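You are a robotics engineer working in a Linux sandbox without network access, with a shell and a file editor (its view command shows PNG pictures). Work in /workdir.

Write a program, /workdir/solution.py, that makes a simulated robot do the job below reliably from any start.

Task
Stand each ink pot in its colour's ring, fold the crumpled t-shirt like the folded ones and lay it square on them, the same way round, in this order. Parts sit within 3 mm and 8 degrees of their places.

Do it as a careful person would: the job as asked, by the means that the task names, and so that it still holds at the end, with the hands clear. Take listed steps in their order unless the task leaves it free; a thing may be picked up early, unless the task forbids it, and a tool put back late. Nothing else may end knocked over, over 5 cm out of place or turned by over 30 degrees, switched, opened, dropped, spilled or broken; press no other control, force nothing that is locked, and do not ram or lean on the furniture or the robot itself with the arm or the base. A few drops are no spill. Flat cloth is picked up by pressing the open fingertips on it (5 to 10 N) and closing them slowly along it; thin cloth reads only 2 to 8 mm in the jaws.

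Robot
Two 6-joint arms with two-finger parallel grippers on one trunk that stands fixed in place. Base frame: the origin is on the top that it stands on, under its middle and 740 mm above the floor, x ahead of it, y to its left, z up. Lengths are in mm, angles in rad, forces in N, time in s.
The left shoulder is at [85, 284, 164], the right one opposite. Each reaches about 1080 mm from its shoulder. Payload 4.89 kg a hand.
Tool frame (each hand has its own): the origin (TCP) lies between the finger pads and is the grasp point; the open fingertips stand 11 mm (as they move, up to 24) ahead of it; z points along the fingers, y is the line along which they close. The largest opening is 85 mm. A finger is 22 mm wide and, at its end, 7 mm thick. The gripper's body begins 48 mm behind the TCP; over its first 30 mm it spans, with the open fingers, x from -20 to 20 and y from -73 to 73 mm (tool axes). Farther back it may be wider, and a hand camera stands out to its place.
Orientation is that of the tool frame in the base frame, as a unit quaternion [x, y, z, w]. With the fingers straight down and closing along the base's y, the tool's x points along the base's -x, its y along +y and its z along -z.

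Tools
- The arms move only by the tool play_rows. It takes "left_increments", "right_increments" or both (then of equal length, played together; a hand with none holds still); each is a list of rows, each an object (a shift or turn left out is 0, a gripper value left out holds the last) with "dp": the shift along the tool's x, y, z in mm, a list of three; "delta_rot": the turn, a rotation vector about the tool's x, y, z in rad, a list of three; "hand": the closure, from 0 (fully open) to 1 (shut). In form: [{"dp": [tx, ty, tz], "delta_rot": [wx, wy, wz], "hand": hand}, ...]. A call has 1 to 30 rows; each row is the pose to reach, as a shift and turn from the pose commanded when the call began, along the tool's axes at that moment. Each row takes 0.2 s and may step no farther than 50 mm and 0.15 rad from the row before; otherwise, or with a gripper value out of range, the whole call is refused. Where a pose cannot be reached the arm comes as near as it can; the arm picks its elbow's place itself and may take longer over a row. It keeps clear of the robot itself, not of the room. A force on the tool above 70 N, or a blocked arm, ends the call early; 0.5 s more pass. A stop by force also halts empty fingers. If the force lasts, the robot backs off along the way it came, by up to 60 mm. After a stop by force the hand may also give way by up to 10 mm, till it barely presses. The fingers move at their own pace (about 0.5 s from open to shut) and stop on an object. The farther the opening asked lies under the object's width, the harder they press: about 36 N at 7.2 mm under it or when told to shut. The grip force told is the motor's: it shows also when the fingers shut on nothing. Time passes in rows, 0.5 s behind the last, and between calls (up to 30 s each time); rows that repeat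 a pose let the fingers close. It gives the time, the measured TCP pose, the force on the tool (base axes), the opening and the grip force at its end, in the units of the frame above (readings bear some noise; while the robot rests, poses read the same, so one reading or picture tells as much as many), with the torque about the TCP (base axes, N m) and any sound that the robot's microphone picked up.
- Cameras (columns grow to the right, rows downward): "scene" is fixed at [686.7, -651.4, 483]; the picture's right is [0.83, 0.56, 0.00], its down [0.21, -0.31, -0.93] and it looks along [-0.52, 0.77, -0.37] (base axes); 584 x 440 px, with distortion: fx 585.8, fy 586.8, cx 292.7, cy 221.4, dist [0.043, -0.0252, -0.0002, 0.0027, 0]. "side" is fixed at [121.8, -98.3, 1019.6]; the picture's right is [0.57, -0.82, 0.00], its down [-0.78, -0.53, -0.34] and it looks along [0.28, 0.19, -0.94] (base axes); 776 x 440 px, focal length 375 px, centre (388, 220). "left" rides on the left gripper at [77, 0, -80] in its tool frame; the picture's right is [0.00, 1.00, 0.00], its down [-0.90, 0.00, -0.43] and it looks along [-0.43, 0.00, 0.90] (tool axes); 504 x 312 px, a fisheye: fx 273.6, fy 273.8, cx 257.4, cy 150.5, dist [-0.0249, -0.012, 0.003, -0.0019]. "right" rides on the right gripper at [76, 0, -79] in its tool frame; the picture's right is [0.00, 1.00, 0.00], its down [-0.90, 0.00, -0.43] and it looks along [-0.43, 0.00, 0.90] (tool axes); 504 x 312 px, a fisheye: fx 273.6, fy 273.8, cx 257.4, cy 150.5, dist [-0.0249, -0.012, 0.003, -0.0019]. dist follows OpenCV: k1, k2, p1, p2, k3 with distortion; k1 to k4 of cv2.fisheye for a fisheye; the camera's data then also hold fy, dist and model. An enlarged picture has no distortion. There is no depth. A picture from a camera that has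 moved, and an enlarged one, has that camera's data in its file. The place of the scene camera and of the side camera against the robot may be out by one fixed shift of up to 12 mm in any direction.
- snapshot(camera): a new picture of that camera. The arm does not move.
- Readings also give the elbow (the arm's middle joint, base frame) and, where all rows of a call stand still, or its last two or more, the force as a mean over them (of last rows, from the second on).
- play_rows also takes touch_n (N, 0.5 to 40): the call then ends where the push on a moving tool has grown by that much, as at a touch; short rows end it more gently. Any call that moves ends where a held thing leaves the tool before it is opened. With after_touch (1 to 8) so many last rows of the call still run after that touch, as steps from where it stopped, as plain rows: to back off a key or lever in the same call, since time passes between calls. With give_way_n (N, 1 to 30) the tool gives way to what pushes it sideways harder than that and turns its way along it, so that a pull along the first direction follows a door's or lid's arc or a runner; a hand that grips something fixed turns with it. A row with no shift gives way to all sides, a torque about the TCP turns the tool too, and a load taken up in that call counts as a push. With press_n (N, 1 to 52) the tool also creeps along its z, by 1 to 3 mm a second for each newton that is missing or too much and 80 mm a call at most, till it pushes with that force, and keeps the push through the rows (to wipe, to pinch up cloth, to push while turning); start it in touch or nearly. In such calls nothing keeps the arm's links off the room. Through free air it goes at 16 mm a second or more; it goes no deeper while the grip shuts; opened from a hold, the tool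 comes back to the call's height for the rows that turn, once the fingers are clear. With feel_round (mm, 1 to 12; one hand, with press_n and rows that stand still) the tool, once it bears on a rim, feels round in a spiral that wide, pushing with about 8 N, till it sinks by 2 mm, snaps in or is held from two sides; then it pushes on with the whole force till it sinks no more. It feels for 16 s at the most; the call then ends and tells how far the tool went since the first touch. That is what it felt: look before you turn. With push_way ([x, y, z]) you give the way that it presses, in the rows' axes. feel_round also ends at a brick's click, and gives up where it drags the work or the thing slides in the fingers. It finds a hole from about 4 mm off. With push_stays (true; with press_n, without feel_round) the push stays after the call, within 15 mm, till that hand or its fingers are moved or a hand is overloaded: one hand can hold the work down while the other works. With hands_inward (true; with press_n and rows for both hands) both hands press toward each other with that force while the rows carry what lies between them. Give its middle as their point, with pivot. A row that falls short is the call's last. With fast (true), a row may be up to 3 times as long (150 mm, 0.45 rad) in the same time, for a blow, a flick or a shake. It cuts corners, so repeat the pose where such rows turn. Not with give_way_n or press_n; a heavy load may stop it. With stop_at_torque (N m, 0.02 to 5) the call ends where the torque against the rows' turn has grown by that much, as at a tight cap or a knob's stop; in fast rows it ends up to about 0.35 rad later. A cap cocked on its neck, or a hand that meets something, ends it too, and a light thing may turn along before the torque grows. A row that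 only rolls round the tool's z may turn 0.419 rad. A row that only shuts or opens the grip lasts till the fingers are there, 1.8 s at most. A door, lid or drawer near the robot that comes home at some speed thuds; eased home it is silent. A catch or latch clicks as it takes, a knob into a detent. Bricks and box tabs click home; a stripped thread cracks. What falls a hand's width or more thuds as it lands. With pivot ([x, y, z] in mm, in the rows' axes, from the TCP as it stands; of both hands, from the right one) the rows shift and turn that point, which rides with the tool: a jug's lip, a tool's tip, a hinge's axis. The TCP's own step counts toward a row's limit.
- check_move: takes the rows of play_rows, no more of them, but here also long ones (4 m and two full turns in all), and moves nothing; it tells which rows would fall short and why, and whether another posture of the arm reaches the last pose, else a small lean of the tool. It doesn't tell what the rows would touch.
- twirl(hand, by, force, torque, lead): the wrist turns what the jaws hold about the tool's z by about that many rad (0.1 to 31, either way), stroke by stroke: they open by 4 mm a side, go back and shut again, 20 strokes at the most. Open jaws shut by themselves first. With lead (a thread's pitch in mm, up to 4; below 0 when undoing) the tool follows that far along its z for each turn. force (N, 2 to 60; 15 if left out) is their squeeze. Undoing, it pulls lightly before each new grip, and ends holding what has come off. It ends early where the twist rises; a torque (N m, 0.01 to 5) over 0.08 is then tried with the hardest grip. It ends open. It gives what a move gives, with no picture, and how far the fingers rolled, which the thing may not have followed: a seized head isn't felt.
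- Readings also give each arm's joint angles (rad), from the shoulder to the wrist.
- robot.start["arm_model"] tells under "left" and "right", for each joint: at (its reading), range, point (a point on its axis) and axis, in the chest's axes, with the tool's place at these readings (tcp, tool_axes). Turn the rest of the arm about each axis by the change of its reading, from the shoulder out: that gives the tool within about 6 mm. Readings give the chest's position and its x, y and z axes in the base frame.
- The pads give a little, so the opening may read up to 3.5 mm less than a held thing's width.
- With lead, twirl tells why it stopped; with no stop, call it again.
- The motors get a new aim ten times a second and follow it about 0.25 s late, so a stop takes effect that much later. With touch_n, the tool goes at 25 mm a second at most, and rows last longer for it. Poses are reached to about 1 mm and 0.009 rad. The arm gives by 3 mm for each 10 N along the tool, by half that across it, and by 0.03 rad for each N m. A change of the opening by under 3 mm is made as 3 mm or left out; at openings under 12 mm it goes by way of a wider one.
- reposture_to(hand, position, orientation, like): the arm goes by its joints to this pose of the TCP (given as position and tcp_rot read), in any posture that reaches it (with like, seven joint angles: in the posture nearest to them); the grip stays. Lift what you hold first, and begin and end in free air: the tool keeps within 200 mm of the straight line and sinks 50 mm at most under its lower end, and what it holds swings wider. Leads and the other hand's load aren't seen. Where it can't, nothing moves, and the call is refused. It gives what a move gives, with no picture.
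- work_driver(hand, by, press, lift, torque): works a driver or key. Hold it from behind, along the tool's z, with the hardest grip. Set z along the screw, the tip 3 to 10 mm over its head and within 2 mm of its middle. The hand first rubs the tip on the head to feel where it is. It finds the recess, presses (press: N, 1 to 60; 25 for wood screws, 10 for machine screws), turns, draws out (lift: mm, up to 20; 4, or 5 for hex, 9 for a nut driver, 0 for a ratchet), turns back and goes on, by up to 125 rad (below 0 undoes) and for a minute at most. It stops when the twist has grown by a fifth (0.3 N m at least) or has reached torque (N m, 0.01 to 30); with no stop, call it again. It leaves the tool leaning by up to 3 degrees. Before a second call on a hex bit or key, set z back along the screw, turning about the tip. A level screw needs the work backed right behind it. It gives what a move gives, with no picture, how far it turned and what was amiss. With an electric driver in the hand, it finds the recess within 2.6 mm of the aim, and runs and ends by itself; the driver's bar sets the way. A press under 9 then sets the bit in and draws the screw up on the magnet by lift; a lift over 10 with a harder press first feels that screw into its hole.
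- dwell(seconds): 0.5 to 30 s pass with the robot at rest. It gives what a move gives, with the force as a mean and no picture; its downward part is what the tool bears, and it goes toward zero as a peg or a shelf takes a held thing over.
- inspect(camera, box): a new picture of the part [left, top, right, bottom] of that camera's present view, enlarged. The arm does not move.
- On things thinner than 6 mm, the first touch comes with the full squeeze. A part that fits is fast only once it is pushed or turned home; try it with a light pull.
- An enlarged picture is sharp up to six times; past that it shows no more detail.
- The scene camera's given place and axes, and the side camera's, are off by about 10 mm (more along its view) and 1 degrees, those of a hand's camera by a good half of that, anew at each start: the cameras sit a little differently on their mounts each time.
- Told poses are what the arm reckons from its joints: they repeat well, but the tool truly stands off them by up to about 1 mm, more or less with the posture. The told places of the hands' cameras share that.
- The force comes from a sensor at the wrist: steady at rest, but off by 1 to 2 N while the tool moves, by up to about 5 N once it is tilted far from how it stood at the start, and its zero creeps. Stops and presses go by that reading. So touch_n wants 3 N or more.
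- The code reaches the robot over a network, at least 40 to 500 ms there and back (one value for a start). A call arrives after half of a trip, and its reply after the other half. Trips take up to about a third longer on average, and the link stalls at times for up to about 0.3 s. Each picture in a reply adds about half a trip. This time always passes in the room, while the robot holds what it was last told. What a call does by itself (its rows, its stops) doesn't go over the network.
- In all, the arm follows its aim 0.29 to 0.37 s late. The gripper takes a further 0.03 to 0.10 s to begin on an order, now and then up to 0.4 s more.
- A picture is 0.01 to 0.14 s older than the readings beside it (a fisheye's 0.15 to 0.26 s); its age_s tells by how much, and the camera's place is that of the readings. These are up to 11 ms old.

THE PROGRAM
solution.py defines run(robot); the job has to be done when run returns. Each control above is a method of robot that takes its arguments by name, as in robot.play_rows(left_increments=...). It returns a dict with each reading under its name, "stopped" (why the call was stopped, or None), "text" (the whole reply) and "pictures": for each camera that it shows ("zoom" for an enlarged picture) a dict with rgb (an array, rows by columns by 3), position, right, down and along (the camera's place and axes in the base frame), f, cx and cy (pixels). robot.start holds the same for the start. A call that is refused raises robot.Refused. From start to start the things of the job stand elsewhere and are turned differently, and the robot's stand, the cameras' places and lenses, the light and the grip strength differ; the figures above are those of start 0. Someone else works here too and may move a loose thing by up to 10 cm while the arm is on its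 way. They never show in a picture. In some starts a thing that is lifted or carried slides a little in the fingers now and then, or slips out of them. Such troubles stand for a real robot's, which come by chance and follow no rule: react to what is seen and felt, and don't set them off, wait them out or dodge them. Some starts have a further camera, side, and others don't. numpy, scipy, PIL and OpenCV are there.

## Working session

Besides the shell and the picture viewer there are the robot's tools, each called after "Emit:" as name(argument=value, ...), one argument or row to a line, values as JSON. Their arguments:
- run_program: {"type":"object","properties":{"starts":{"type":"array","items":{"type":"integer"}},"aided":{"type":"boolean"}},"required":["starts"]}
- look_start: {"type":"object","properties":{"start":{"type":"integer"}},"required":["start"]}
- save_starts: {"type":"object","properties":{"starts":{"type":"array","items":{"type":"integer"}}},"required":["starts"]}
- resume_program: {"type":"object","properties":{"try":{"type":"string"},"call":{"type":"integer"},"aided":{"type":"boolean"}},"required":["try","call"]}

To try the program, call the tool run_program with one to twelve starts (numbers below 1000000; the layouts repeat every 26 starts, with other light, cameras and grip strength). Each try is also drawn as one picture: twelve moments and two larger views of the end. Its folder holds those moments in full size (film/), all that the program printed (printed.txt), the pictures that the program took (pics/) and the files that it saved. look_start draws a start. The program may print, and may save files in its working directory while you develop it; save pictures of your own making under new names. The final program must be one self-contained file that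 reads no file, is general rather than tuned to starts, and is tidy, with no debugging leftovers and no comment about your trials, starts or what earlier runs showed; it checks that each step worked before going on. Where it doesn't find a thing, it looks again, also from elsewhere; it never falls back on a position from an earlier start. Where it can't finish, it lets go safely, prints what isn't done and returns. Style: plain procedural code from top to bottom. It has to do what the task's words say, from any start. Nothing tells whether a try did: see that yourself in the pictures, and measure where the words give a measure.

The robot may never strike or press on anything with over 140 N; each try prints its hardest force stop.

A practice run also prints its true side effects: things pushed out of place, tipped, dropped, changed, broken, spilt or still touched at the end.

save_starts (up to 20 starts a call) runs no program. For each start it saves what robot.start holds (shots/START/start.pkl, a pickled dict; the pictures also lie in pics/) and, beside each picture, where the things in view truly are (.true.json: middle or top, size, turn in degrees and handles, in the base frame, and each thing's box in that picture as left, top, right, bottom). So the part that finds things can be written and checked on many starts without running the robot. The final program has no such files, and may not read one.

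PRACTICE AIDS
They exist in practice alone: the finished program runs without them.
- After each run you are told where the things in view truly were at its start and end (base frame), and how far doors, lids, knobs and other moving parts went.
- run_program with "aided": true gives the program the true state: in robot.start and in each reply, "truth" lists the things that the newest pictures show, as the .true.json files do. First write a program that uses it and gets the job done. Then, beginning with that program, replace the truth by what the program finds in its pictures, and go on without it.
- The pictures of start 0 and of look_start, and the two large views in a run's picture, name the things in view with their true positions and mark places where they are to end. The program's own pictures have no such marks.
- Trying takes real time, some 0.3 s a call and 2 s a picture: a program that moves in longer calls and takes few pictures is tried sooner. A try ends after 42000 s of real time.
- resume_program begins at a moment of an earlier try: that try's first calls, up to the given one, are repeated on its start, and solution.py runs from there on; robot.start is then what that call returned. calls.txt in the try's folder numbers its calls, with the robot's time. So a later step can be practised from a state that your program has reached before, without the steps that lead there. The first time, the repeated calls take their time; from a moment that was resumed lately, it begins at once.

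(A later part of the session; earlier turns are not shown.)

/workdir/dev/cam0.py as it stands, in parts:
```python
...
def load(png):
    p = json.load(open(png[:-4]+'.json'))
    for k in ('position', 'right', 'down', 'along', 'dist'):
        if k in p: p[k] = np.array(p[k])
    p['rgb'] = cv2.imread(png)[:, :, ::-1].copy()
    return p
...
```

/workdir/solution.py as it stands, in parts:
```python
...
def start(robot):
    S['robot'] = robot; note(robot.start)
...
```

View /workdir/view/a.png

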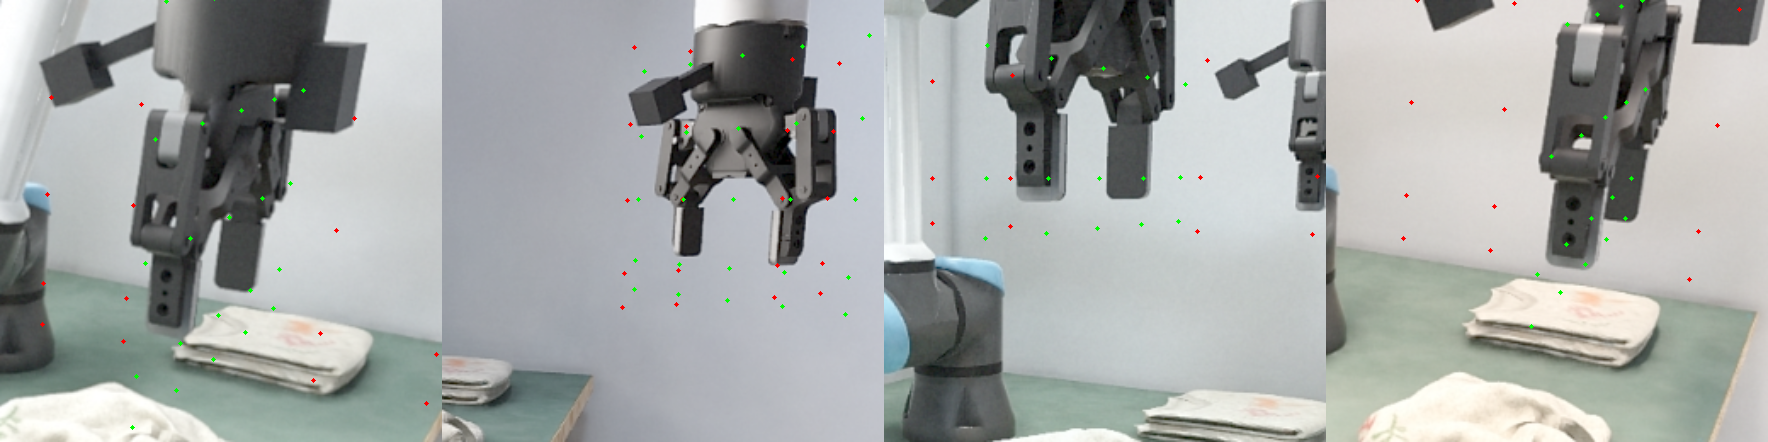

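```bash
cd /workdir; mkdir -p src; cat > src/10_motion.py <<'E'
# ---------------------------------------------------------------- poses and motion

HANDS = ('left', 'right')
UP = np.array([0., 0., 1.])
OPENING = 85.                        # mm between the pads when fully open
TIP = 24.                            # shut fingertips stand this far ahead of the TCP
STATE = {'turn': np.eye(3), 'shift': np.zeros(3)}   # base frame -> working frame, and the last readings


class GiveUp(Exception):
    """The job cannot go on."""


def unit(v):
    v = np.asarray(v, float)
    return v / max(np.linalg.norm(v), 1e-9)


def heading(v):
    return np.degrees(np.arctan2(v[1], v[0]))


def direction(degrees):
    return np.array([np.cos(np.radians(degrees)), np.sin(np.radians(degrees))])


def wrap(degrees):
    return (degrees + 180) % 360 - 180


def at(xy, z):
    return np.array([xy[0], xy[1], z], float)


def spin(axis, degrees):
    return Rotation.from_rotvec(np.radians(degrees) * unit(axis)).as_matrix()


def down(yaw, pitch=0., roll=0.):
    """Fingers down, the camera on the side opposite to `yaw`; pitch swings the fingers toward `yaw`, roll to its left."""
    return spin(UP, yaw) @ spin([0, 1, 0], -pitch) @ spin([1, 0, 0], roll) @ np.diag([-1., 1., -1.])


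def angle_between(R1, R2):
    return float(np.arccos(np.clip((np.trace(R1.T @ R2) - 1) / 2, -1, 1)))


def from_base(p):
    return STATE['turn'] @ np.asarray(p, float) + STATE['shift']


def pose(hand):
    reading = STATE['reading']
    return from_base(reading[hand + '_position']), STATE['turn'] @ Rotation.from_quat(reading[hand + '_tcp_rot']).as_matrix()


def width(hand):
    return STATE['reading'][hand + '_width']


def force(hand):
    return STATE['turn'] @ np.array(STATE['reading'][hand + '_force'], float)


def between(a, b, t):
    turn = Rotation.from_matrix(a[1].T @ b[1]).as_rotvec()
    return a[0] + t * (b[0] - a[0]), a[1] @ Rotation.from_rotvec(t * turn).as_matrix()


def play(paths, **options):
    """Play rows. paths: hand -> list of (position, rotation, opening or None). Returns why it stopped, or None."""
    for first in range(0, len(next(iter(paths.values()))), 30):
        arguments = {}
        for hand, path in paths.items():
            p0, R0 = pose(hand)
            rows = []
            for p, R, opening in path[first:first + 30]:
                row = {'dp': (R0.T @ (p - p0)).tolist(), 'delta_rot': Rotation.from_matrix(R0.T @ R).as_rotvec().tolist()}
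                if opening is not None:
                    row['hand'] = float(np.clip(1 - opening / OPENING, 0, 1))
                rows.append(row)
            arguments[hand + '_increments'] = rows
        STATE['reading'] = STATE['robot'].play_rows(**arguments, **options)
        log_call(paths, options)  # DEV
        if STATE['reading']['stopped']:
            return STATE['reading']['stopped']
    return None


def way(p, R, opening=None, step=48., rows=1):
    """A waypoint, reached at `step` mm a row at most and in `rows` rows at least."""
    return {'p': np.array(p, float), 'R': R, 'opening': opening, 'step': step, 'rows': rows}


def rows_of(routes, turn_step=0.145):
    """Turn waypoints (hand -> equally long lists) into rows that keep the hands in time with each other."""
    now = {hand: pose(hand) for hand in routes}
    opening = {hand: width(hand) for hand in routes}
    paths = {hand: [] for hand in routes}
    for k in range(len(next(iter(routes.values())))):
        goal = {hand: route[k] for hand, route in routes.items()}
        count = int(np.ceil(max(max(np.linalg.norm(w['p'] - now[hand][0]) / w['step'], w['rows'],
                                    angle_between(now[hand][1], w['R']) / turn_step) for hand, w in goal.items())))
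        for hand, w in goal.items():
            for i in range(1, count + 1):
                gap = None if w['opening'] is None else opening[hand] + (w['opening'] - opening[hand]) * i / count
                if gap is not None and abs(w['opening'] - opening[hand]) < 8 * count:
                    gap = w['opening']
                paths[hand].append(between(now[hand], (w['p'], w['R']), i / count) + (gap,))
            now[hand] = w['p'], w['R']
            if w['opening'] is not None:
                opening[hand] = w['opening']
    return paths


def move(routes, **options):
    return play(rows_of(routes, 0.42 if options.get('fast') else 0.145), **options)

E
cat > src/20_arm.py <<'E'
# ---------------------------------------------------------------- the arms' shape, and room for it

ARM_BASE = {'left': (60., 420., 164.), 'right': (60., -420., 164.)}     # where the first two axes meet
UPPER_ARM, FOREARM, WRIST_SIDE, WRIST, TOOL = 425., 392., 133.5, 100., 242.
HAND_BALLS = np.array([[0, 0, -195, 48], [0, 0, -150, 44], [0, 0, -110, 42], [0, 25, -65, 36], [0, -25, -65, 36],
                       [85, 0, -92, 26], [-60, 0, -115, 30], [0, 0, -15, 22]], float)      # x, y, z, radius in tool axes
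TRUNK_BALLS = np.array([[0, 0, 25, 55], [0, 0, 75, 48], [25, 0, 118, 40], [-80, 0, 118, 40]]
                       + [[-15 - 0.17 * (z - 130), 0, z, 32] for z in range(150, 900, 50)], float)


def arm_balls(hand, p, R):
    """Balls (x, y, z, radius) that cover the arm with its tool at this pose, and the room left in its joints (mm)."""
    base = from_base(ARM_BASE[hand])
    side = -1. if hand == 'left' else 1.
    wrist = p - TOOL * R[:, 2]
    radius = np.hypot(*(wrist - base)[:2])
    swing = np.radians(heading(wrist - base)) - side * np.arcsin(WRIST_SIDE / max(radius, WRIST_SIDE + 1))
    out = np.array([np.cos(swing), np.sin(swing), 0.])
    across = side * np.array([-out[1], out[0], 0.])
    link = side * np.cross(R[:, 2], across)
    bend = np.linalg.norm(link)
    link = link / max(bend, 1e-6)
    forearm_end = wrist - WRIST_SIDE * across - WRIST * link
    h, v = (forearm_end - base) @ out, (forearm_end - base)[2]
    span = np.hypot(h, v)
    lift = np.arctan2(v, h) + np.arccos(np.clip((UPPER_ARM ** 2 + span ** 2 - FOREARM ** 2) / (2 * UPPER_ARM * span), -1, 1))
    upper = UPPER_ARM * (np.cos(lift) * out + np.sin(lift) * UP)
    roll = np.arctan2(R[:, 1] @ link, -R[:, 0] @ link)
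    room = min(3 * (UPPER_ARM + FOREARM - 2 - span), span - 150, radius - WRIST_SIDE - 40,
               300 * (2.95 - abs(roll)), 300 * (bend - 0.3))
    elbow, shoulder = base + upper, base + 138 * across
    balls = [[*(base - 100 * UP), 76], [*base, 68], [*shoulder, 72], [*(elbow + 140 * across), 72], [*(elbow + 65 * across), 62], [*elbow, 62]]
    balls += [[*(shoulder + t * upper), 52] for t in (0.2, 0.4, 0.6, 0.8)]
    balls += [[*(elbow + t * (forearm_end - elbow)), 46] for t in (0.2, 0.4, 0.6, 0.8)]
    balls += [[*(forearm_end + t * across), 50] for t in (-10, 65, WRIST_SIDE)] + [[*wrist, 52]]
    fingers = np.c_[p + HAND_BALLS[:, :3] @ R.T, HAND_BALLS[:, 3]]
    return np.vstack([balls, fingers]), room


def gap_between(a, b):
    return float((np.linalg.norm(a[:, None, :3] - b[None, :, :3], axis=2) - a[:, None, 3] - b[None, :, 3]).min())


def clearance(hand, p, R, other=None):
    """Least room (mm) that the arm has at this pose: in its joints, to the walls, the table, the trunk and `other` balls."""
    balls, room = arm_balls(hand, p, R)
    moving = balls[2:]
    for normal, offset in STATE.get('walls', []):
        room = min(room, (moving[:, :2] @ normal - offset - moving[:, 3]).min())
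    room = min(room, (moving[:-1, 2] - moving[:-1, 3]).min() + 20)
    trunk = np.c_[TRUNK_BALLS[:, :3] @ STATE['turn'].T + STATE['shift'], TRUNK_BALLS[:, 3]]
    room = min(room, gap_between(moving, trunk), gap_between(balls[15:], balls[[0, 1, 2, 6, 7, 8, 9]]))
    if other is not None:
        room = min(room, gap_between(moving, other))
    return room


def balls_now(hand):
    return arm_balls(hand, *pose(hand))[0]


def other_hand(hand):
    return 'right' if hand == 'left' else 'left'


def outward(hand, p):
    """Heading from the arm's foot to p."""
    return heading(np.asarray(p)[:2] - from_base(ARM_BASE[hand])[:2])


def leaning(hand, p, yaw, need=25., most=55):
    """The most upright orientation with this yaw that gives the arm room at p; it leans toward or away from the arm's foot."""
    axis = at(direction(outward(hand, p) - 90), 0)
    best = (-1e9, None)
    for lean in sorted(range(-most, most + 1, 5), key=abs):
        R = spin(axis, lean) @ down(yaw)
        room = clearance(hand, p, R)
        if room >= need:
            return R
        if room > best[0]:
            best = room, R
    return best[1]

E
cat > src/00_head.py <<'E'
import cv2
import numpy as np
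from scipy import ndimage, optimize
from scipy.spatial.transform import Rotation

E
cat > dev/devlib.py <<'E'
import os, time, pickle, json
START = int(os.getcwd().split('start')[-1].split('_')[0]) if 'start' in os.getcwd() else 0
T0 = time.time()
def log(*a):
    with open('log.txt', 'a') as f: print(*[np.round(x, 1).tolist() if isinstance(x, (np.ndarray, np.floating, float)) else x for x in a], file=f)
def log_call(paths, options):
    r = STATE['reading']; STATE['ncall'] = STATE.get('ncall', 0) + 1
    log(f"  #{STATE['ncall']} t={r['time_s']} real={time.time()-T0:.0f} rows={len(next(iter(paths.values())))}", options or '',
        *[f"{h[0]}:{np.round(pose(h)[0]).astype(int).tolist()} err={np.linalg.norm(pose(h)[0]-paths[h][-1][0]):.1f} F={np.round(force(h),1).tolist()} w={width(h)} g={r[h+'_finger_force']}" for h in paths], (r['stopped'] or '')[:90], r.get('sound') or '')
def note_truth(r):
    STATE['ncall'] = STATE.get('ncall', 0) + 1
    for t in r.get('truth') or []: STATE.setdefault('truth', {})[t['name']] = t
def true_shirt(tag=None):
    t = STATE.get('truth', {}).get('crumpled cream t-shirt')
    if t is None: return None
    d = {k: np.array([from_base(q) for q in np.atleast_2d(t[k])]).squeeze() for k in ('centre', 'own_corners', 'neck')}
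    if tag: log(tag, 'TRUTH open', str(t['lies_open']), 'top', t['top_z'], {k: np.round(v).astype(int).tolist() for k, v in d.items()}, {k: v for k, v in t.items() if k not in ('name', 'centre', 'own_corners', 'neck', 'corners', 'top_z', 'lies_open', 'box')})
    return d
RACK_AT = {0:(377,-175,0),1:(285,-36,45),2:(532,211,45),3:(327,-325,0),5:(327,-225,0),9:(214,-107,45),11:(532,211,45),12:(567,246,45),14:(567,246,45),15:(532,211,45),16:(567,246,45),21:(532,211,45),22:(277,-175,0),23:(377,-275,0),24:(327,-225,0),25:(327,-225,0)}
def true_frame(s=None):
    x, y, a = RACK_AT.get((START if s is None else s) % 26, RACK_AT[0])
    STATE['turn'] = spin(UP, a); STATE['shift'] = np.array([377., -175, 0]) - STATE['turn'] @ [x, y, 0]
    STATE['walls'] = [(np.array([1., 0]), -240.), (np.array([0., -1]), -825.)]
def dev_snap(c, tag=None):
    r = STATE['robot'].snapshot(camera=c); note_truth(r)
    p = in_frame(r['pictures'][c])
    if tag: keep(tag, p)
    return p
def dev_zoom(c, box, tag=None):
    r = STATE['robot'].inspect(camera=c, box=[int(v) for v in box]); note_truth(r)
    p = in_frame(r['pictures']['zoom'])
    if tag: keep(tag, p)
    return p
def keep(tag, p):
    os.makedirs('my', exist_ok=True)
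    STATE['nkeep'] = STATE.get('nkeep', 0) + 1
    n = f"my/{STATE['nkeep']:03d}_{tag}"
    cv2.imwrite(n + '.png', p['rgb'][:, :, ::-1])
    json.dump({k: (v.tolist() if isinstance(v, np.ndarray) else v) for k, v in p.items() if k in ('position','right','down','along','f','fy','cx','cy','dist','model','hand','tool_p','tool_R')}, open(n + '.json', 'w'))
def in_frame(p):
    p = dict(p); p['position'] = from_base(p['position'])
    for k in ('right', 'down', 'along'): p[k] = STATE['turn'] @ np.array(p[k], float)
    return p
def dev_cam_pose(eye, yaw, tilt=0.):
    R = down(yaw, tilt - 25.5)
    return np.array(eye, float) - R @ [77., 0, -80], R
def true_pots(robot):
    for k, c in enumerate(('black', 'teal', 'green', 'orange', 'red')):
        T = STATE['truth']; rack = from_base(T['ink pot rack']['centre']) if 'ink pot rack' in T else np.array([377., -175, 0])
        ring = rack[:2] + [(k - 2) * 55, 0]
        p = from_base(T[c + ' ink pot']['centre'])[:2]
        others = [from_base(T[o + ' ink pot']['centre'])[:2] for o in ('black', 'teal', 'green', 'orange', 'red')[k + 1:]] + [rack[:2] + [x, 10] for x in range(-130, 131, 20)] + list(true_shirt()['own_corners'][:, :2])
        best = None
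        for h in ('right', 'left'):
            for yaw in range(-180, 180, 15):
                room = min(np.linalg.norm(o - (p + s * 38 * direction(yaw + 90))) for o in others for s in (-1, 1))
                for yaw2 in (0, 180):
                    c2 = min(clearance(h, at(q, z), down(y)) for q, y in ((p, yaw), (ring, yaw2), ((p + ring) / 2, yaw + wrap(yaw2 - yaw) / 2)) for z in (42, 125))
                    score = min(room - 35, 15) * 3 + min(c2, 30) * 3 - abs(wrap(yaw - yaw2)) / 10 - abs(wrap(yaw - outward(h, p))) / 10 - 20 * (h == 'left')
                    if best is None or score > best[0]: best = score, h, yaw, yaw2, room, c2
        _, h, yaw, yaw2, room, c2 = best; log('pot', c, best)
        if STATE.get('pot_hand') not in (None, h):
            o = STATE['pot_hand']; q = at(from_base(ARM_BASE[o])[:2] + 480 * direction(heading(STATE['turn'][:, 0])), 300); move({o: [way(q, down(heading(STATE['turn'][:, 0])))]})
        STATE['pot_hand'] = h
        R, R2 = down(yaw), down(yaw2)
        move({h: [way(at(p, 125), R, 55)]})
        move({h: [way(at(p, 42), R, step=30), way(at(p, 42), R, 0), way(at(p, 125), R), way(at(ring, 125), R2), way(at(ring, 75), R2)]})
        move({h: [way(at(ring, 40), R2, step=8)]}, touch_n=6)
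        q = pose(h)[0]
        move({h: [way(q, R2, 50), way(at(q, 125), R2)]})
E
cat > dev/build.sh <<'E'
#!/bin/bash
# build.sh extra files...
cd /workdir; cat src/[0-9]*.py dev/devlib.py "$@" > solution.py; python3 -m py_compile solution.py && echo built; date
E
chmod +x dev/build.sh
cat > dev/b1.py <<'E'
def pinch_pose(h, xy, yaw):
    best = (-1e9,)
    for y in (yaw, yaw + 180):
        for pitch in range(-50, 51, 5):
            R = down(y, pitch); z = TIP * np.cos(np.radians(pitch)) + 11 * abs(np.sin(np.radians(pitch)))
            p = at(np.array(xy) - TIP * R[:2, 2], z)
            room = min(clearance(h, p, R), clearance(h, p + 80 * UP, R))
            score = min(room, 20) * 5 - abs(pitch) - abs(wrap(y - outward(h, p))) / 10
            if score > best[0]: best = score, p, R, room, pitch
    log('pinch', h, best[1], 'room', best[3], 'pitch', best[4])
    return best[1], best[2]
def run(robot):
    STATE['robot'] = robot; STATE['reading'] = robot.start; note_truth(robot.start); STATE['ncall'] = 0; true_frame()
    k = [0, 4, 6, 7, 8, 10, 13, 17, 18, 19, 20, 26].index(START)
    mode = ['press', 'blind', 'touch'][k % 3]; seam = k >= 9; shake = k % 4
    log('VARIANT', mode, 'seam', seam, 'shake', shake)
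    true_pots(robot)
    move({'left': [way(*dev_cam_pose([400, 260, 450], 0))], 'right': [way([400, -100, 200], down(0))]})
    dev_snap('left', 'heap'); t = true_shirt('heap')
    a = heading(t['own_corners'][3] - t['own_corners'][2]) + 65.2
    f = lambda q: t['centre'][:2] + spin(UP, a)[:2, :2] @ (np.array(q, float) - [307, 216])
    if seam: G = {'left': pinch_pose('left', f((272, 290)), a + 30), 'right': pinch_pose('right', f((315, 125)), a - 10)}
    else: G = {'left': pinch_pose('left', f((303, 320)), a + 25), 'right': pinch_pose('right', f((378, 120)), a - 10)}
    op = {'left': 42, 'right': 42 if seam else 55}
    move({h: [way(p + 90 * UP, R, op[h])] for h, (p, R) in G.items()})
    if mode == 'press':
        move({h: [way(p + 8 * UP, R, step=35)] for h, (p, R) in G.items()})
        play({h: [pose(h) + (g,) for g in (op[h], op[h], op[h], op[h], 20, 0)] for h in G}, press_n=7)
    elif mode == 'blind':
        move({h: [way(p + 10 * UP, R, step=35), way(p - 0.5 * UP, R, step=6), way(p + 1.5 * UP, R, 0, rows=4), way(p + 1.5 * UP, R, 0)] for h, (p, R) in G.items()})
    else:
        move({h: [way(p + 12 * UP, R, step=35)] for h, (p, R) in G.items()})
        for h, (p, R) in G.items():
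            play({h: [(p + z * UP, R, None) for z in (7, 2, -3, -7)] + [(p - 6 * UP, R, 20), (p - 5 * UP, R, 0)]}, touch_n=4, after_touch=2)
    def pair(x, yc, span, z, **kw):
        out = {}
        for h, s in (('left', 1), ('right', -1)):
            p = np.array([x, yc + s * span / 2, z]); out[h] = way(p, leaning(h, p, 0), **kw)
        return out
    def go(*ws, **kw):
        return move({h: [w[h] for w in ws] for h in HANDS}, **kw)
    s0 = 300 if seam else 400
    go({h: way(pose(h)[0] + [15, 0, 50], pose(h)[1]) for h in HANDS}, pair(400, 170, s0 - 60, 250), pair(420, 140, s0, 450))
    dev_snap('scene', 'hang0'); true_shirt('hang')
    move({h: [way(pose(h)[0] + [0, s * 90, 0], pose(h)[1], step=5)] for h, s in (('left', 1), ('right', -1))}, touch_n=3.5)
    span = pose('left')[0][1] - pose('right')[0][1]; log('span', span)
    dev_snap('scene', 'hang1'); dev_snap('side', 'hang1'); true_shirt('taut')
    span -= 15; yc = span / 2 - 115
    if shake == 1: go(*[pair(420, yc, span, z, step=140) for z in (540, 540, 430, 430, 540, 540, 450)], fast=True)
    if shake == 2: go(*[pair(x, yc, span, 450, step=140) for x in (520, 520, 400, 400, 520, 520, 420)], fast=True)
    if shake in (1, 2): dev_snap('scene', 'hang2'); true_shirt('shaken')
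    if shake == 3: go(pair(420, yc, span, 430, step=140), pair(280, yc, span, 400, step=140), pair(280, yc, span, 330, step=140), pair(380, yc, span, 200, step=140), pair(480, yc, span, 100, step=100), pair(550, yc, span, 40, step=50), fast=True)
    else: go(pair(240, yc, span, 420), pair(260, yc, span, 370), pair(400, yc, span, 190, step=40), pair(550, yc, span, 40, step=40))
    dev_snap('scene', 'laid')
    move({h: [way(*pose(h), 45), way(pose(h)[0] + [0, 0, 90], pose(h)[1]), way(*dev_cam_pose([400, 150, 520], 0), 85) if h == 'left' else way([500, -250, 300], down(0))] for h in HANDS})
    dev_snap('left', 'top'); dev_zoom('left', [110, 10, 400, 260], 'top'); dev_snap('scene', 'end'); true_shirt('laid')
E
dev/build.sh dev/b1.py
cat > dev/fake.py <<'E'
"""Kinematic stand-in for the robot: checks row limits and reports low clearances; pictures are the start's."""
import pickle, json, sys, os, numpy as np, copy
from scipy.spatial.transform import Rotation
class Refused(Exception): pass
class Fake:
    Refused = Refused
    def __init__(s, n, M):
        s.M = M; s.start = pickle.load(open(f'/workdir/shots/{n%26}/start.pkl', 'rb')); T = {}
        for c in s.start['pictures']:
            for t in json.load(open(f'/workdir/shots/{n%26}/pics/000_{c}.true.json'))['things']: T[t['name']] = t
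        s.start['truth'] = list(T.values()); s.r = {k: v for k, v in s.start.items() if k != 'pictures'}; s.worst = 1e9
    def play_rows(s, left_increments=None, right_increments=None, **o):
        M = s.M; r = dict(s.r); lim = 3 if o.get('fast') else 1; P = {}
        for h, rows in (('left', left_increments), ('right', right_increments)):
            p0, R0 = np.array(r[h+'_position']), Rotation.from_quat(r[h+'_tcp_rot']).as_matrix(); P[h] = [(p0, R0)]
            if not rows: continue
            assert len(rows) <= 30
            for w in rows:
                p, R = p0 + R0 @ w['dp'], R0 @ Rotation.from_rotvec(w['delta_rot']).as_matrix()
                assert np.linalg.norm(p - P[h][-1][0]) <= 50*lim and M['angle_between'](R, P[h][-1][1]) <= .15*lim, 'step'
                P[h].append((p, R))
                if 'hand' in w: r[h+'_width'] = max(4., 85*(1-w['hand']))
            r[h+'_position'] = p.tolist(); r[h+'_tcp_rot'] = Rotation.from_matrix(R).as_quat().tolist()
        n = max(map(len, P.values())); worst = (1e9,)
        for i in range(1, n):
            Q = {h: (M['from_base'](P[h][min(i, len(P[h])-1)][0]), M['STATE']['turn'] @ P[h][min(i, len(P[h])-1)][1]) for h in P}
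            for h in P:
                if len(P[h]) > 1:
                    o_ = M['other_hand'](h); c = M['clearance'](h, *Q[h]); c2 = M['clearance'](h, *Q[h], M['arm_balls'](o_, *Q[o_])[0])
                    if c2 < worst[0]: worst = (c2, 'arms' if c2 < c else 'room', h, i, np.round(Q[h][0]).tolist())
        if worst[0] < 8: print('   LOW', M['START'], 'call', M['STATE'].get('ncall', 0)+1, round(worst[0]), worst[1:])
        r['time_s'] = round(r['time_s'] + .2*(n-1) + .7, 1); s.r = r
        return r
    def snapshot(s, camera): return {'pictures': {camera: s.start['pictures'][camera]}}
    def inspect(s, camera, box): return {'pictures': {'zoom': s.start['pictures'][camera]}}
if __name__ == '__main__':
    for n in map(int, sys.argv[1:]):
        d = f'/tmp/fake_start{n}'; os.system(f'rm -rf {d}; mkdir -p {d}'); os.chdir(d)
        M = {}; exec(compile(open('/workdir/solution.py').read(), 'solution.py', 'exec'), M); f = Fake(n, M); M['run'](f); print(n, 'time', f.r['time_s'])
E
time python3 dev/fake.py 0 4 6 7 8 10 13 17 18 19 20 26; grep -h pinch /tmp/fake_start*/log.txt | grep left
```

```text
built
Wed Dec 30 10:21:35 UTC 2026
0 time 61.0
4 time 71.4
6 time 66.6
7 time 60.2
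8 time 63.9
10 time 68.8
   LOW 13 call 18 7 ('arms', 'left', 14, [143.0, -169.0, 125.0])
   LOW 13 call 19 -16 ('arms', 'left', 3, [143.0, -169.0, 42.0])
13 time 69.8
17 time 71.1
   LOW 18 call 1 -48 ('room', 'right', 17, [208.0, -102.0, 158.0])
   LOW 18 call 2 6 ('room', 'right', 3, [101.0, -63.0, 42.0])
18 time 71.7
19 time 77.0
20 time 63.6
26 time 61.1
pinch left [304.9, 320.9, 24.9] room 32.5 pitch -5
pinch left [292.4, 330.5, 24.9] room 20.3 pitch -5
pinch left [404.2, 310.1, 24.0] room 73.0 pitch 0
pinch left [251.3, 347.6, 24.7] room 24.5 pitch -45
pinch left [324.4, 377.7, 24.9] room 34.1 pitch -5
pinch left [371.7, 360.4, 24.0] room 63.8 pitch 0
pinch left [271.8, 343.1, 26.3] room 24.6 pitch -20
pinch left [275.6, 292.1, 25.5] room 27.6 pitch -10
pinch left [343.7, 336.9, 24.0] room 42.9 pitch 0
pinch left [258.4, 293.5, 26.0] room 23.9 pitch -15
pinch left [372.0, 359.3, 24.0] room 64.3 pitch 0
pinch left [318.2, 384.4, 24.9] room 30.0 pitch -5
real	0m15.035s
user	0m13.467s
sys	0m0.364s
```

Emit:
run_program(
  starts=[0,4,6,7,8,10,13,17,18,19,20,26],
  aided=true,
)

```text
start 0: the program ran to its end; ended at 77 s after 36 calls; force stops 0; side effects: none; picture: runs/006_start0/film.png
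truly, at the start (base frame, mm): red ink pot middle [502.0, -12.0, 25.0], turned -88.0 degrees; orange ink pot middle [257.0, -74.0, 25.0], turned 173.0 degrees; green ink pot middle [318.0, -2.0, 25.0], turned 147.0 degrees; teal ink pot middle [393.0, 12.0, 25.0], turned -10.0 degrees; black ink pot middle [357.0, -82.0, 25.0], turned 174.0 degrees; crumpled cream t-shirt middle [307.0, 216.0, 21.0], its own corners (two of the hem, then the upper outer ends) [[347.0, 204.0, 2.0], [361.0, 223.0, 2.0], [309.0, 313.0, 1.0], [400.0, 116.0, 2.0]], the middle of its top edge [301.0, 168.0, 1.0], 29% lying open; ink pot rack middle [377.0, -175.0, 10.0], turned 90.0 degrees
truly, at the end (base frame, mm): red ink pot middle [486.0, -175.0, 30.0], turned -88.0 degrees; orange ink pot middle [432.0, -175.0, 30.0], turned 173.0 degrees; green ink pot middle [376.0, -175.0, 30.0], turned 147.0 degrees; teal ink pot middle [323.0, -175.0, 30.0], turned -10.0 degrees; black ink pot middle [277.0, -179.0, 35.0], turned 146.0 degrees; crumpled cream t-shirt middle [476.0, 77.0, 8.0], its own corners (two of the hem, then the upper outer ends) [[317.0, -36.0, 2.0], [327.0, 224.0, 2.0], [548.0, 298.0, 8.0], [572.0, -119.0, 1.0]], the middle of its top edge [449.0, 70.0, 6.0], 58% lying open; ink pot rack middle [377.0, -175.0, 10.0], turned 90.0 degrees

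start 4: the program ran to its end; ended at 95 s after 37 calls; force stops 0; side effects: none; picture: runs/006_start4/film.png
truly, at the start (base frame, mm): red ink pot middle [277.0, 27.0, 25.0], turned -24.0 degrees; orange ink pot middle [411.0, -36.0, 25.0], turned -102.0 degrees; green ink pot middle [517.0, 131.0, 25.0], turned -178.0 degrees; teal ink pot middle [155.0, 35.0, 25.0], turned -175.0 degrees; black ink pot middle [533.0, -105.0, 25.0], turned 37.0 degrees; crumpled cream t-shirt middle [376.0, 238.0, 21.0], its own corners (two of the hem, then the upper outer ends) [[418.0, 236.0, 2.0], [427.0, 259.0, 2.0], [352.0, 331.0, 1.0], [493.0, 167.0, 2.0]], the middle of its top edge [383.0, 190.0, 1.0], 29% lying open; ink pot rack middle [377.0, -175.0, 10.0], turned 90.0 degrees; folded cream t-shirt middle [362.0, 615.0, 31.0], turned 91.0 degrees
truly, at the end (base frame, mm): red ink pot middle [484.0, -175.0, 30.0], turned -28.0 degrees; orange ink pot middle [431.0, -174.0, 30.0], turned -99.0 degrees; green ink pot middle [377.0, -175.0, 30.0], turned -133.0 degrees; teal ink pot middle [322.0, -175.0, 30.0], turned 125.0 degrees; black ink pot middle [268.0, -174.0, 30.0], turned 7.0 degrees; crumpled cream t-shirt middle [473.0, 99.0, 9.0], its own corners (two of the hem, then the upper outer ends) [[310.0, -39.0, 2.0], [317.0, 229.0, 3.0], [544.0, 310.0, 2.0], [533.0, -133.0, 5.0]], the middle of its top edge [450.0, 92.0, 6.0], 58% lying open; ink pot rack middle [377.0, -175.0, 10.0], turned 90.0 degrees

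start 6: the program ran to its end; ended at 101 s after 39 calls; force stops 0; side effects: none; picture: runs/006_start6/film.png
truly, at the start (base frame, mm): red ink pot middle [523.0, 13.0, 25.0], turned 97.0 degrees; orange ink pot middle [433.0, 43.0, 25.0], turned -130.0 degrees; green ink pot middle [493.0, -64.0, 25.0], turned 146.0 degrees; teal ink pot middle [183.0, -76.0, 25.0], turned 148.0 degrees; black ink pot middle [182.0, -21.0, 25.0], turned 82.0 degrees; crumpled cream t-shirt middle [264.0, 187.0, 21.0], its own corners (two of the hem, then the upper outer ends) [[304.0, 177.0, 3.0], [318.0, 197.0, 2.0], [260.0, 283.0, 1.0], [364.0, 93.0, 2.0]], the middle of its top edge [261.0, 138.0, 1.0], 28% lying open; ink pot rack middle [377.0, -175.0, 10.0], turned 90.0 degrees; folded cream t-shirt middle [362.0, 615.0, 31.0], turned 91.0 degrees
truly, at the end (base frame, mm): red ink pot middle [488.0, -175.0, 30.0], turned 97.0 degrees; orange ink pot middle [450.0, 44.0, 25.0], turned -133.0 degrees; green ink pot middle [379.0, -175.0, 30.0], turned 132.0 degrees; teal ink pot middle [325.0, -175.0, 30.0], turned 150.0 degrees; black ink pot middle [271.0, -175.0, 30.0], turned 9.0 degrees; crumpled cream t-shirt middle [477.0, 96.0, 13.0], its own corners (two of the hem, then the upper outer ends) [[343.0, -56.0, 5.0], [313.0, 204.0, 9.0], [544.0, 298.0, 6.0], [544.0, -128.0, 3.0]], the middle of its top edge [461.0, 91.0, 39.0], 55% lying open; ink pot rack middle [379.0, -175.0, 10.0], turned 90.0 degrees

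start 7: the program ran to its end; ended at 77 s after 36 calls; force stops 1, the hardest at 269 N; side effects: none; picture: runs/006_start7/film.png
truly, at the start (base frame, mm): red ink pot middle [236.0, 15.0, 25.0], turned -72.0 degrees; orange ink pot middle [377.0, -78.0, 25.0], turned -154.0 degrees; green ink pot middle [533.0, -23.0, 25.0], turned -6.0 degrees; teal ink pot middle [305.0, -16.0, 25.0], turned -16.0 degrees; black ink pot middle [149.0, -69.0, 25.0], turned 75.0 degrees; crumpled cream t-shirt middle [348.0, 258.0, 21.0], its own corners (two of the hem, then the upper outer ends) [[383.0, 234.0, 2.0], [403.0, 249.0, 2.0], [376.0, 350.0, 1.0], [411.0, 136.0, 2.0]], the middle of its top edge [329.0, 212.0, 1.0], 29% lying open; ink pot rack middle [377.0, -175.0, 10.0], turned 90.0 degrees
truly, at the end (base frame, mm): red ink pot middle [484.0, -176.0, 30.0], turned -69.0 degrees; orange ink pot middle [419.0, -175.0, 33.0], turned -121.0 degrees; green ink pot middle [375.0, -175.0, 30.0], turned -7.0 degrees; teal ink pot middle [376.0, 19.0, 25.0], turned -12.0 degrees; black ink pot middle [275.0, -175.0, 35.0], turned 63.0 degrees; crumpled cream t-shirt middle [469.0, 93.0, 11.0], its own corners (two of the hem, then the upper outer ends) [[318.0, -65.0, 10.0], [280.0, 231.0, 13.0], [547.0, 293.0, 7.0], [555.0, -134.0, 4.0]], the middle of its top edge [444.0, 88.0, 6.0], 60% lying open; ink pot rack middle [375.0, -175.0, 10.0], turned 90.0 degrees

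start 8: the program ran to its end; ended at 85 s after 35 calls; force stops 0; side effects: none; picture: runs/006_start8/film.png
truly, at the start (base frame, mm): red ink pot middle [405.0, -16.0, 25.0], turned -23.0 degrees; orange ink pot middle [158.0, -113.0, 25.0], turned -178.0 degrees; green ink pot middle [417.0, -95.0, 25.0], turned 125.0 degrees; teal ink pot middle [509.0, -17.0, 25.0], turned 164.0 degrees; black ink pot middle [304.0, -36.0, 25.0], turned -127.0 degrees; crumpled cream t-shirt middle [341.0, 282.0, 21.0], its own corners (two of the hem, then the upper outer ends) [[382.0, 277.0, 2.0], [393.0, 299.0, 2.0], [324.0, 377.0, 1.0], [452.0, 202.0, 1.0]], the middle of its top edge [344.0, 233.0, 1.0], 28% lying open; ink pot rack middle [377.0, -175.0, 10.0], turned 90.0 degrees
truly, at the end (base frame, mm): red ink pot middle [485.0, -175.0, 30.0], turned -27.0 degrees; orange ink pot middle [432.0, -175.0, 30.0], turned -177.0 degrees; green ink pot middle [376.0, -175.0, 30.0], turned 63.0 degrees; teal ink pot middle [322.0, -175.0, 30.0], turned 164.0 degrees; black ink pot middle [268.0, -175.0, 30.0], turned -127.0 degrees; crumpled cream t-shirt middle [473.0, 95.0, 8.0], its own corners (two of the hem, then the upper outer ends) [[324.0, -44.0, 2.0], [319.0, 225.0, 2.0], [547.0, 305.0, 5.0], [558.0, -134.0, 4.0]], the middle of its top edge [446.0, 88.0, 6.0], 58% lying open; ink pot rack middle [377.0, -175.0, 10.0], turned 90.0 degrees

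start 10: the program ran to its end; ended at 91 s after 39 calls; force stops 0; side effects: none; picture: runs/006_start10/film.png
truly, at the start (base frame, mm): red ink pot middle [452.0, -99.0, 25.0], turned 85.0 degrees; orange ink pot middle [168.0, 41.0, 25.0], turned 127.0 degrees; green ink pot middle [475.0, -8.0, 25.0], turned -24.0 degrees; teal ink pot middle [187.0, -106.0, 25.0], turned -178.0 degrees; black ink pot middle [280.0, 87.0, 25.0], turned -77.0 degrees; crumpled cream t-shirt middle [283.0, 226.0, 21.0], its own corners (two of the hem, then the upper outer ends) [[321.0, 209.0, 2.0], [338.0, 226.0, 2.0], [296.0, 322.0, 1.0], [365.0, 116.0, 2.0]], the middle of its top edge [272.0, 179.0, 1.0], 28% lying open; ink pot rack middle [377.0, -175.0, 10.0], turned 90.0 degrees
truly, at the end (base frame, mm): red ink pot middle [484.0, -175.0, 30.0], turned 7.0 degrees; orange ink pot middle [423.0, -175.0, 36.0], turned 67.0 degrees; green ink pot middle [376.0, -175.0, 30.0], turned -24.0 degrees; teal ink pot middle [322.0, -175.0, 30.0], turned -178.0 degrees; black ink pot middle [267.0, -175.0, 30.0], turned -80.0 degrees; crumpled cream t-shirt middle [472.0, 100.0, 9.0], its own corners (two of the hem, then the upper outer ends) [[325.0, -40.0, 3.0], [315.0, 231.0, 1.0], [552.0, 298.0, 6.0], [545.0, -131.0, 5.0]], the middle of its top edge [450.0, 95.0, 6.0], 58% lying open; ink pot rack middle [376.0, -175.0, 10.0], turned 90.0 degrees

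start 13: the program ran to its end; ended at 91 s after 40 calls; force stops 0; side effects: none; picture: runs/006_start13/film.png
truly, at the start (base frame, mm): red ink pot middle [143.0, -169.0, 25.0], turned -156.0 degrees; orange ink pot middle [531.0, 29.0, 25.0], turned 55.0 degrees; green ink pot middle [239.0, -42.0, 25.0], turned 99.0 degrees; teal ink pot middle [396.0, -72.0, 25.0], turned -2.0 degrees; black ink pot middle [284.0, 21.0, 25.0], turned -180.0 degrees; crumpled cream t-shirt middle [403.0, 206.0, 21.0], its own corners (two of the hem, then the upper outer ends) [[442.0, 191.0, 2.0], [458.0, 209.0, 2.0], [410.0, 302.0, 1.0], [491.0, 101.0, 2.0]], the middle of its top edge [394.0, 158.0, 1.0], 28% lying open; ink pot rack middle [377.0, -175.0, 10.0], turned 90.0 degrees
truly, at the end (base frame, mm): red ink pot middle [143.0, -169.0, 25.0], turned -156.0 degrees; orange ink pot middle [431.0, -176.0, 30.0], turned 55.0 degrees; green ink pot middle [376.0, -175.0, 30.0], turned 99.0 degrees; teal ink pot middle [346.0, -86.0, 25.0], turned 6.0 degrees; black ink pot middle [268.0, -175.0, 30.0], turned -180.0 degrees; crumpled cream t-shirt middle [472.0, 96.0, 8.0], its own corners (two of the hem, then the upper outer ends) [[312.0, -38.0, 2.0], [317.0, 219.0, 2.0], [547.0, 306.0, 4.0], [561.0, -132.0, 1.0]], the middle of its top edge [446.0, 90.0, 6.0], 60% lying open; ink pot rack middle [377.0, -175.0, 10.0], turned 90.0 degrees

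start 17: the program ran to its end; ended at 104 s after 37 calls; force stops 0; side effects: none; picture: runs/006_start17/film.png
truly, at the start (base frame, mm): red ink pot middle [461.0, -58.0, 25.0], turned -121.0 degrees; orange ink pot middle [404.0, -104.0, 25.0], turned 15.0 degrees; green ink pot middle [263.0, 7.0, 25.0], turned 85.0 degrees; teal ink pot middle [193.0, -177.0, 25.0], turned -105.0 degrees; black ink pot middle [353.0, 0.0, 25.0], turned 120.0 degrees; crumpled cream t-shirt middle [285.0, 241.0, 21.0], its own corners (two of the hem, then the upper outer ends) [[326.0, 245.0, 2.0], [332.0, 268.0, 2.0], [249.0, 330.0, 1.0], [410.0, 186.0, 2.0]], the middle of its top edge [298.0, 194.0, 1.0], 28% lying open; ink pot rack middle [377.0, -175.0, 10.0], turned 90.0 degrees
truly, at the end (base frame, mm): red ink pot middle [486.0, -175.0, 30.0], turned -118.0 degrees; orange ink pot middle [431.0, -175.0, 30.0], turned -62.0 degrees; green ink pot middle [261.0, 3.0, 25.0], turned 85.0 degrees; teal ink pot middle [184.0, -176.0, 16.0], turned -90.0 degrees; black ink pot middle [296.0, 25.0, 25.0], turned 144.0 degrees; crumpled cream t-shirt middle [467.0, 88.0, 9.0], its own corners (two of the hem, then the upper outer ends) [[284.0, -25.0, 4.0], [286.0, 240.0, 11.0], [558.0, 285.0, 1.0], [567.0, -125.0, 5.0]], the middle of its top edge [441.0, 81.0, 6.0], 63% lying open; ink pot rack middle [377.0, -174.0, 10.0], turned 90.0 degrees

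start 18: the program ran to its end; ended at 87 s after 37 calls; force stops 0; side effects: none; picture: runs/006_start18/film.png
truly, at the start (base frame, mm): red ink pot middle [475.0, -96.0, 25.0], turned 83.0 degrees; orange ink pot middle [342.0, -5.0, 25.0], turned -33.0 degrees; green ink pot middle [210.0, -5.0, 25.0], turned -9.0 degrees; teal ink pot middle [403.0, 59.0, 25.0], turned 16.0 degrees; black ink pot middle [101.0, -63.0, 25.0], turned 59.0 degrees; crumpled cream t-shirt middle [360.0, 279.0, 21.0], its own corners (two of the hem, then the upper outer ends) [[402.0, 279.0, 2.0], [410.0, 302.0, 2.0], [332.0, 371.0, 1.0], [481.0, 214.0, 2.0]], the middle of its top edge [370.0, 231.0, 1.0], 28% lying open; ink pot rack middle [377.0, -175.0, 10.0], turned 90.0 degrees
truly, at the end (base frame, mm): red ink pot middle [486.0, -175.0, 30.0], turned 24.0 degrees; orange ink pot middle [431.0, -175.0, 30.0], turned -31.0 degrees; green ink pot middle [377.0, -174.0, 30.0], turned -9.0 degrees; teal ink pot middle [322.0, -175.0, 30.0], turned 16.0 degrees; black ink pot middle [101.0, -63.0, 25.0], turned 59.0 degrees; crumpled cream t-shirt middle [474.0, 93.0, 9.0], its own corners (two of the hem, then the upper outer ends) [[325.0, -43.0, 5.0], [319.0, 216.0, 2.0], [549.0, 296.0, 8.0], [555.0, -136.0, 1.0]], the middle of its top edge [448.0, 86.0, 6.0], 58% lying open; ink pot rack middle [377.0, -175.0, 10.0], turned 90.0 degrees

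start 19: the program ran to its end; ended at 88 s after 39 calls; force stops 0; side effects: none; picture: runs/006_start19/film.png
truly, at the start (base frame, mm): red ink pot middle [143.0, -133.0, 25.0], turned -20.0 degrees; orange ink pot middle [221.0, -98.0, 25.0], turned 171.0 degrees; green ink pot middle [378.0, -73.0, 25.0], turned 6.0 degrees; teal ink pot middle [250.0, 76.0, 25.0], turned 75.0 degrees; black ink pot middle [378.0, 64.0, 25.0], turned 110.0 degrees; crumpled cream t-shirt middle [380.0, 279.0, 21.0], its own corners (two of the hem, then the upper outer ends) [[413.0, 254.0, 2.0], [433.0, 267.0, 2.0], [414.0, 369.0, 1.0], [434.0, 153.0, 2.0]], the middle of its top edge [357.0, 236.0, 1.0], 29% lying open; ink pot rack middle [377.0, -175.0, 10.0], turned 90.0 degrees
truly, at the end (base frame, mm): red ink pot middle [477.0, -178.0, 35.0], turned 52.0 degrees; orange ink pot middle [431.0, -175.0, 30.0], turned 96.0 degrees; green ink pot middle [378.0, -175.0, 30.0], turned 6.0 degrees; teal ink pot middle [322.0, -175.0, 30.0], turned 75.0 degrees; black ink pot middle [268.0, -175.0, 30.0], turned 111.0 degrees; crumpled cream t-shirt middle [491.0, 27.0, 9.0], its own corners (two of the hem, then the upper outer ends) [[320.0, -139.0, 2.0], [325.0, 151.0, 2.0], [582.0, 185.0, 1.0], [474.0, -110.0, 8.0]], the middle of its top edge [461.0, 30.0, 8.0], 59% lying open; ink pot rack middle [377.0, -175.0, 10.0], turned 90.0 degrees

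start 20: the program ran to its end; ended at 82 s after 37 calls; force stops 0; side effects: none; picture: runs/006_start20/film.png
truly, at the start (base frame, mm): red ink pot middle [402.0, 44.0, 25.0], turned -111.0 degrees; orange ink pot middle [467.0, 95.0, 25.0], turned -19.0 degrees; green ink pot middle [526.0, -69.0, 25.0], turned -137.0 degrees; teal ink pot middle [182.0, -41.0, 25.0], turned -149.0 degrees; black ink pot middle [281.0, -23.0, 25.0], turned -40.0 degrees; crumpled cream t-shirt middle [311.0, 270.0, 21.0], its own corners (two of the hem, then the upper outer ends) [[352.0, 263.0, 3.0], [364.0, 284.0, 2.0], [299.0, 366.0, 1.0], [418.0, 185.0, 2.0]], the middle of its top edge [312.0, 221.0, 1.0], 28% lying open; ink pot rack middle [377.0, -175.0, 10.0], turned 90.0 degrees
truly, at the end (base frame, mm): red ink pot middle [484.0, -175.0, 30.0], turned -115.0 degrees; orange ink pot middle [431.0, -175.0, 30.0], turned -19.0 degrees; green ink pot middle [377.0, -174.0, 30.0], turned -135.0 degrees; teal ink pot middle [323.0, -174.0, 30.0], turned -165.0 degrees; black ink pot middle [267.0, -174.0, 30.0], turned -40.0 degrees; crumpled cream t-shirt middle [499.0, 38.0, 12.0], its own corners (two of the hem, then the upper outer ends) [[346.0, -89.0, 4.0], [376.0, 182.0, 2.0], [583.0, 189.0, -7.0], [587.0, -117.0, -35.0]], the middle of its top edge [459.0, 33.0, 27.0], 48% lying open; ink pot rack middle [376.0, -175.0, 10.0], turned 90.0 degrees

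start 26: the program ran to its end; ended at 77 s after 37 calls; force stops 0; side effects: none; picture: runs/006_start26/film.png
truly, at the start (base frame, mm): red ink pot middle [502.0, -12.0, 25.0], turned -88.0 degrees; orange ink pot middle [257.0, -74.0, 25.0], turned 173.0 degrees; green ink pot middle [318.0, -2.0, 25.0], turned 147.0 degrees; teal ink pot middle [393.0, 12.0, 25.0], turned -10.0 degrees; black ink pot middle [357.0, -82.0, 25.0], turned 174.0 degrees; crumpled cream t-shirt middle [307.0, 216.0, 21.0], its own corners (two of the hem, then the upper outer ends) [[347.0, 204.0, 2.0], [361.0, 223.0, 2.0], [309.0, 313.0, 1.0], [400.0, 116.0, 2.0]], the middle of its top edge [301.0, 168.0, 1.0], 29% lying open; ink pot rack middle [377.0, -175.0, 10.0], turned 90.0 degrees
truly, at the end (base frame, mm): red ink pot middle [484.0, -175.0, 30.0], turned -88.0 degrees; orange ink pot middle [431.0, -175.0, 30.0], turned 173.0 degrees; green ink pot middle [377.0, -175.0, 30.0], turned 146.0 degrees; teal ink pot middle [323.0, -175.0, 30.0], turned -10.0 degrees; black ink pot middle [268.0, -175.0, 30.0], turned 144.0 degrees; crumpled cream t-shirt middle [499.0, 34.0, 10.0], its own corners (two of the hem, then the upper outer ends) [[334.0, -114.0, 12.0], [362.0, 169.0, 2.0], [589.0, 187.0, 3.0], [588.0, -142.0, -33.0]], the middle of its top edge [457.0, 29.0, 6.0], 52% lying open; ink pot rack middle [376.0, -175.0, 10.0], turned 90.0 degrees
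```

```bash
cd /workdir; ls -d runs/006*; sed -n '1,7p;24,$p' runs/006_start0/log.txt | cut -c1-260
```

```text
runs/006_start0
runs/006_start10
runs/006_start13
runs/006_start17
runs/006_start18
runs/006_start19
runs/006_start20
runs/006_start26
runs/006_start4
runs/006_start6
runs/006_start7
runs/006_start8
VARIANT press seam False shake 0
pot black (np.float64(130.13057154563845), 'right', 30, 0, np.float64(50.893140529228106), np.float64(34.244926835202506))
  #1 t=2.2 real=10 rows=6  r:[357, -82, 125] err=0.3 F=[0.3, -0.7, 0.4] w=55.1 g=0.1  
  #2 t=6.0 real=36 rows=12  r:[267, -174, 75] err=0.9 F=[-0.5, -0.4, 0.2] w=32.0 g=36.0  
  #3 t=7.8 real=51 rows=5 {'touch_n': 6} r:[268, -174, 60] err=20.4 F=[0.9, -1.3, 1.2] w=32.0 g=35.3 stopped in row 4 (right hand): the force on the tool changed by as much as was asked; the  
  #4 t=9.2 real=62 rows=3  r:[266, -174, 125] err=1.0 F=[-0.1, 0.4, 0.2] w=50.4 g=0.0  
pot teal (np.float64(129.76262336386696), 'right', 0, 0, np.float64(66.37017402418047), np.float64(86.26209256766407))
  #18 t=44.2 real=230 rows=12  r:[486, -175, 76] err=1.0 F=[-0.4, -0.3, 0.5] w=32.0 g=35.6  
  #19 t=46.5 real=241 rows=5 {'touch_n': 6} r:[486, -175, 47] err=7.4 F=[-1.0, -0.5, 1.8] w=32.0 g=35.2 stopped in row 5 (right hand): the force on the tool changed by as much as was asked; the  
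  #20 t=48.0 real=247 rows=3  r:[486, -176, 125] err=0.8 F=[-0.2, -0.2, 0.7] w=50.4 g=0.0  
  #21 t=50.3 real=254 rows=7  l:[435, 260, 344] err=0.7 F=[0.4, 0.8, 0.6] w=85.3 g=0.0 r:[400, -100, 200] err=0.6 F=[0.0, -0.1, 0.0] w=50.4 g=0.1  
heap TRUTH open 0.29 top 67.0 {'centre': [307, 216, 21], 'own_corners': [[347, 204, 2], [361, 223, 2], [309, 313, 1], [400, 116, 2]], 'neck': [301, 168, 1]} {}
pinch left [304.9, 320.9, 24.9] room 32.5 pitch -5
pinch right [378.0, 120.0, 24.0] room 73.0 pitch 0
  #23 t=52.7 real=265 rows=6  l:[302, 319, 116] err=3.3 F=[0.6, -0.5, 0.4] w=42.1 g=0.1 r:[379, 121, 113] err=1.5 F=[-0.5, -0.6, 0.8] w=55.6 g=0.0  
  #24 t=54.2 real=306 rows=3  l:[305, 321, 33] err=0.4 F=[0.7, 0.0, 0.1] w=42.4 g=0.0 r:[378, 120, 32] err=0.3 F=[-0.7, -0.3, 1.2] w=55.6 g=0.1  
  #25 t=61.9 real=1035 rows=6 {'press_n': 7} l:[305, 320, 28] err=5.3 F=[0.3, -1.1, 7.1] w=7.3 g=6.0 r:[378, 120, 26] err=5.9 F=[-0.2, -1.1, 7.2] w=4.7 g=29.4  
  #26 t=65.2 real=1391 rows=12  l:[420, 338, 447] err=3.8 F=[0.4, -1.2, -0.4] w=6.8 g=4.8 r:[420, -60, 448] err=2.5 F=[0.1, 0.9, -0.3] w=4.7 g=29.1  
hang TRUTH open 0.13 top 452.0 {'centre': [403, 142, 348], 'own_corners': [[397, 0, 158], [394, 280, 164], [420, 339, 419], [434, -58, 424]], 'neck': [394, 137, 330]} {}
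  #28 t=67.2 real=1613 rows=18 {'touch_n': 3.5} l:[421, 354, 447] err=74.4 F=[0.0, -4.2, -0.3] w=6.8 g=5.3 r:[420, -75, 447] err=74.8 F=[-0.4, 3.8, 0.5] w=4.7 g=30.3 stopped in row 6 (right hand): the force on the tool changed by as much as was asked; the  
span 429.2
taut TRUTH open 0.13 top 453.0 {'centre': [405, 142, 354], 'own_corners': [[398, 0, 165], [404, 280, 169], [420, 354, 419], [435, -73, 423]], 'neck': [394, 136, 344]} {}
  #31 t=72.3 real=1961 rows=18  l:[550, 302, 40] err=2.3 F=[-0.3, -2.1, 0.2] w=6.8 g=4.4 r:[552, -116, 42] err=2.5 F=[-0.2, 2.0, 1.2] w=4.7 g=28.5  
  #33 t=76.3 real=2076 rows=11  l:[433, 150, 414] err=1.7 F=[-0.3, 0.9, 0.1] w=84.8 g=0.1 r:[500, -251, 300] err=0.9 F=[-0.6, -0.1, 0.4] w=44.7 g=0.1  
laid TRUTH open 0.58 top 34.0 {'centre': [476, 77, 8], 'own_corners': [[317, -36, 2], [327, 224, 2], [548, 298, 8], [572, -119, 1]], 'neck': [449, 70, 6]} {}
```

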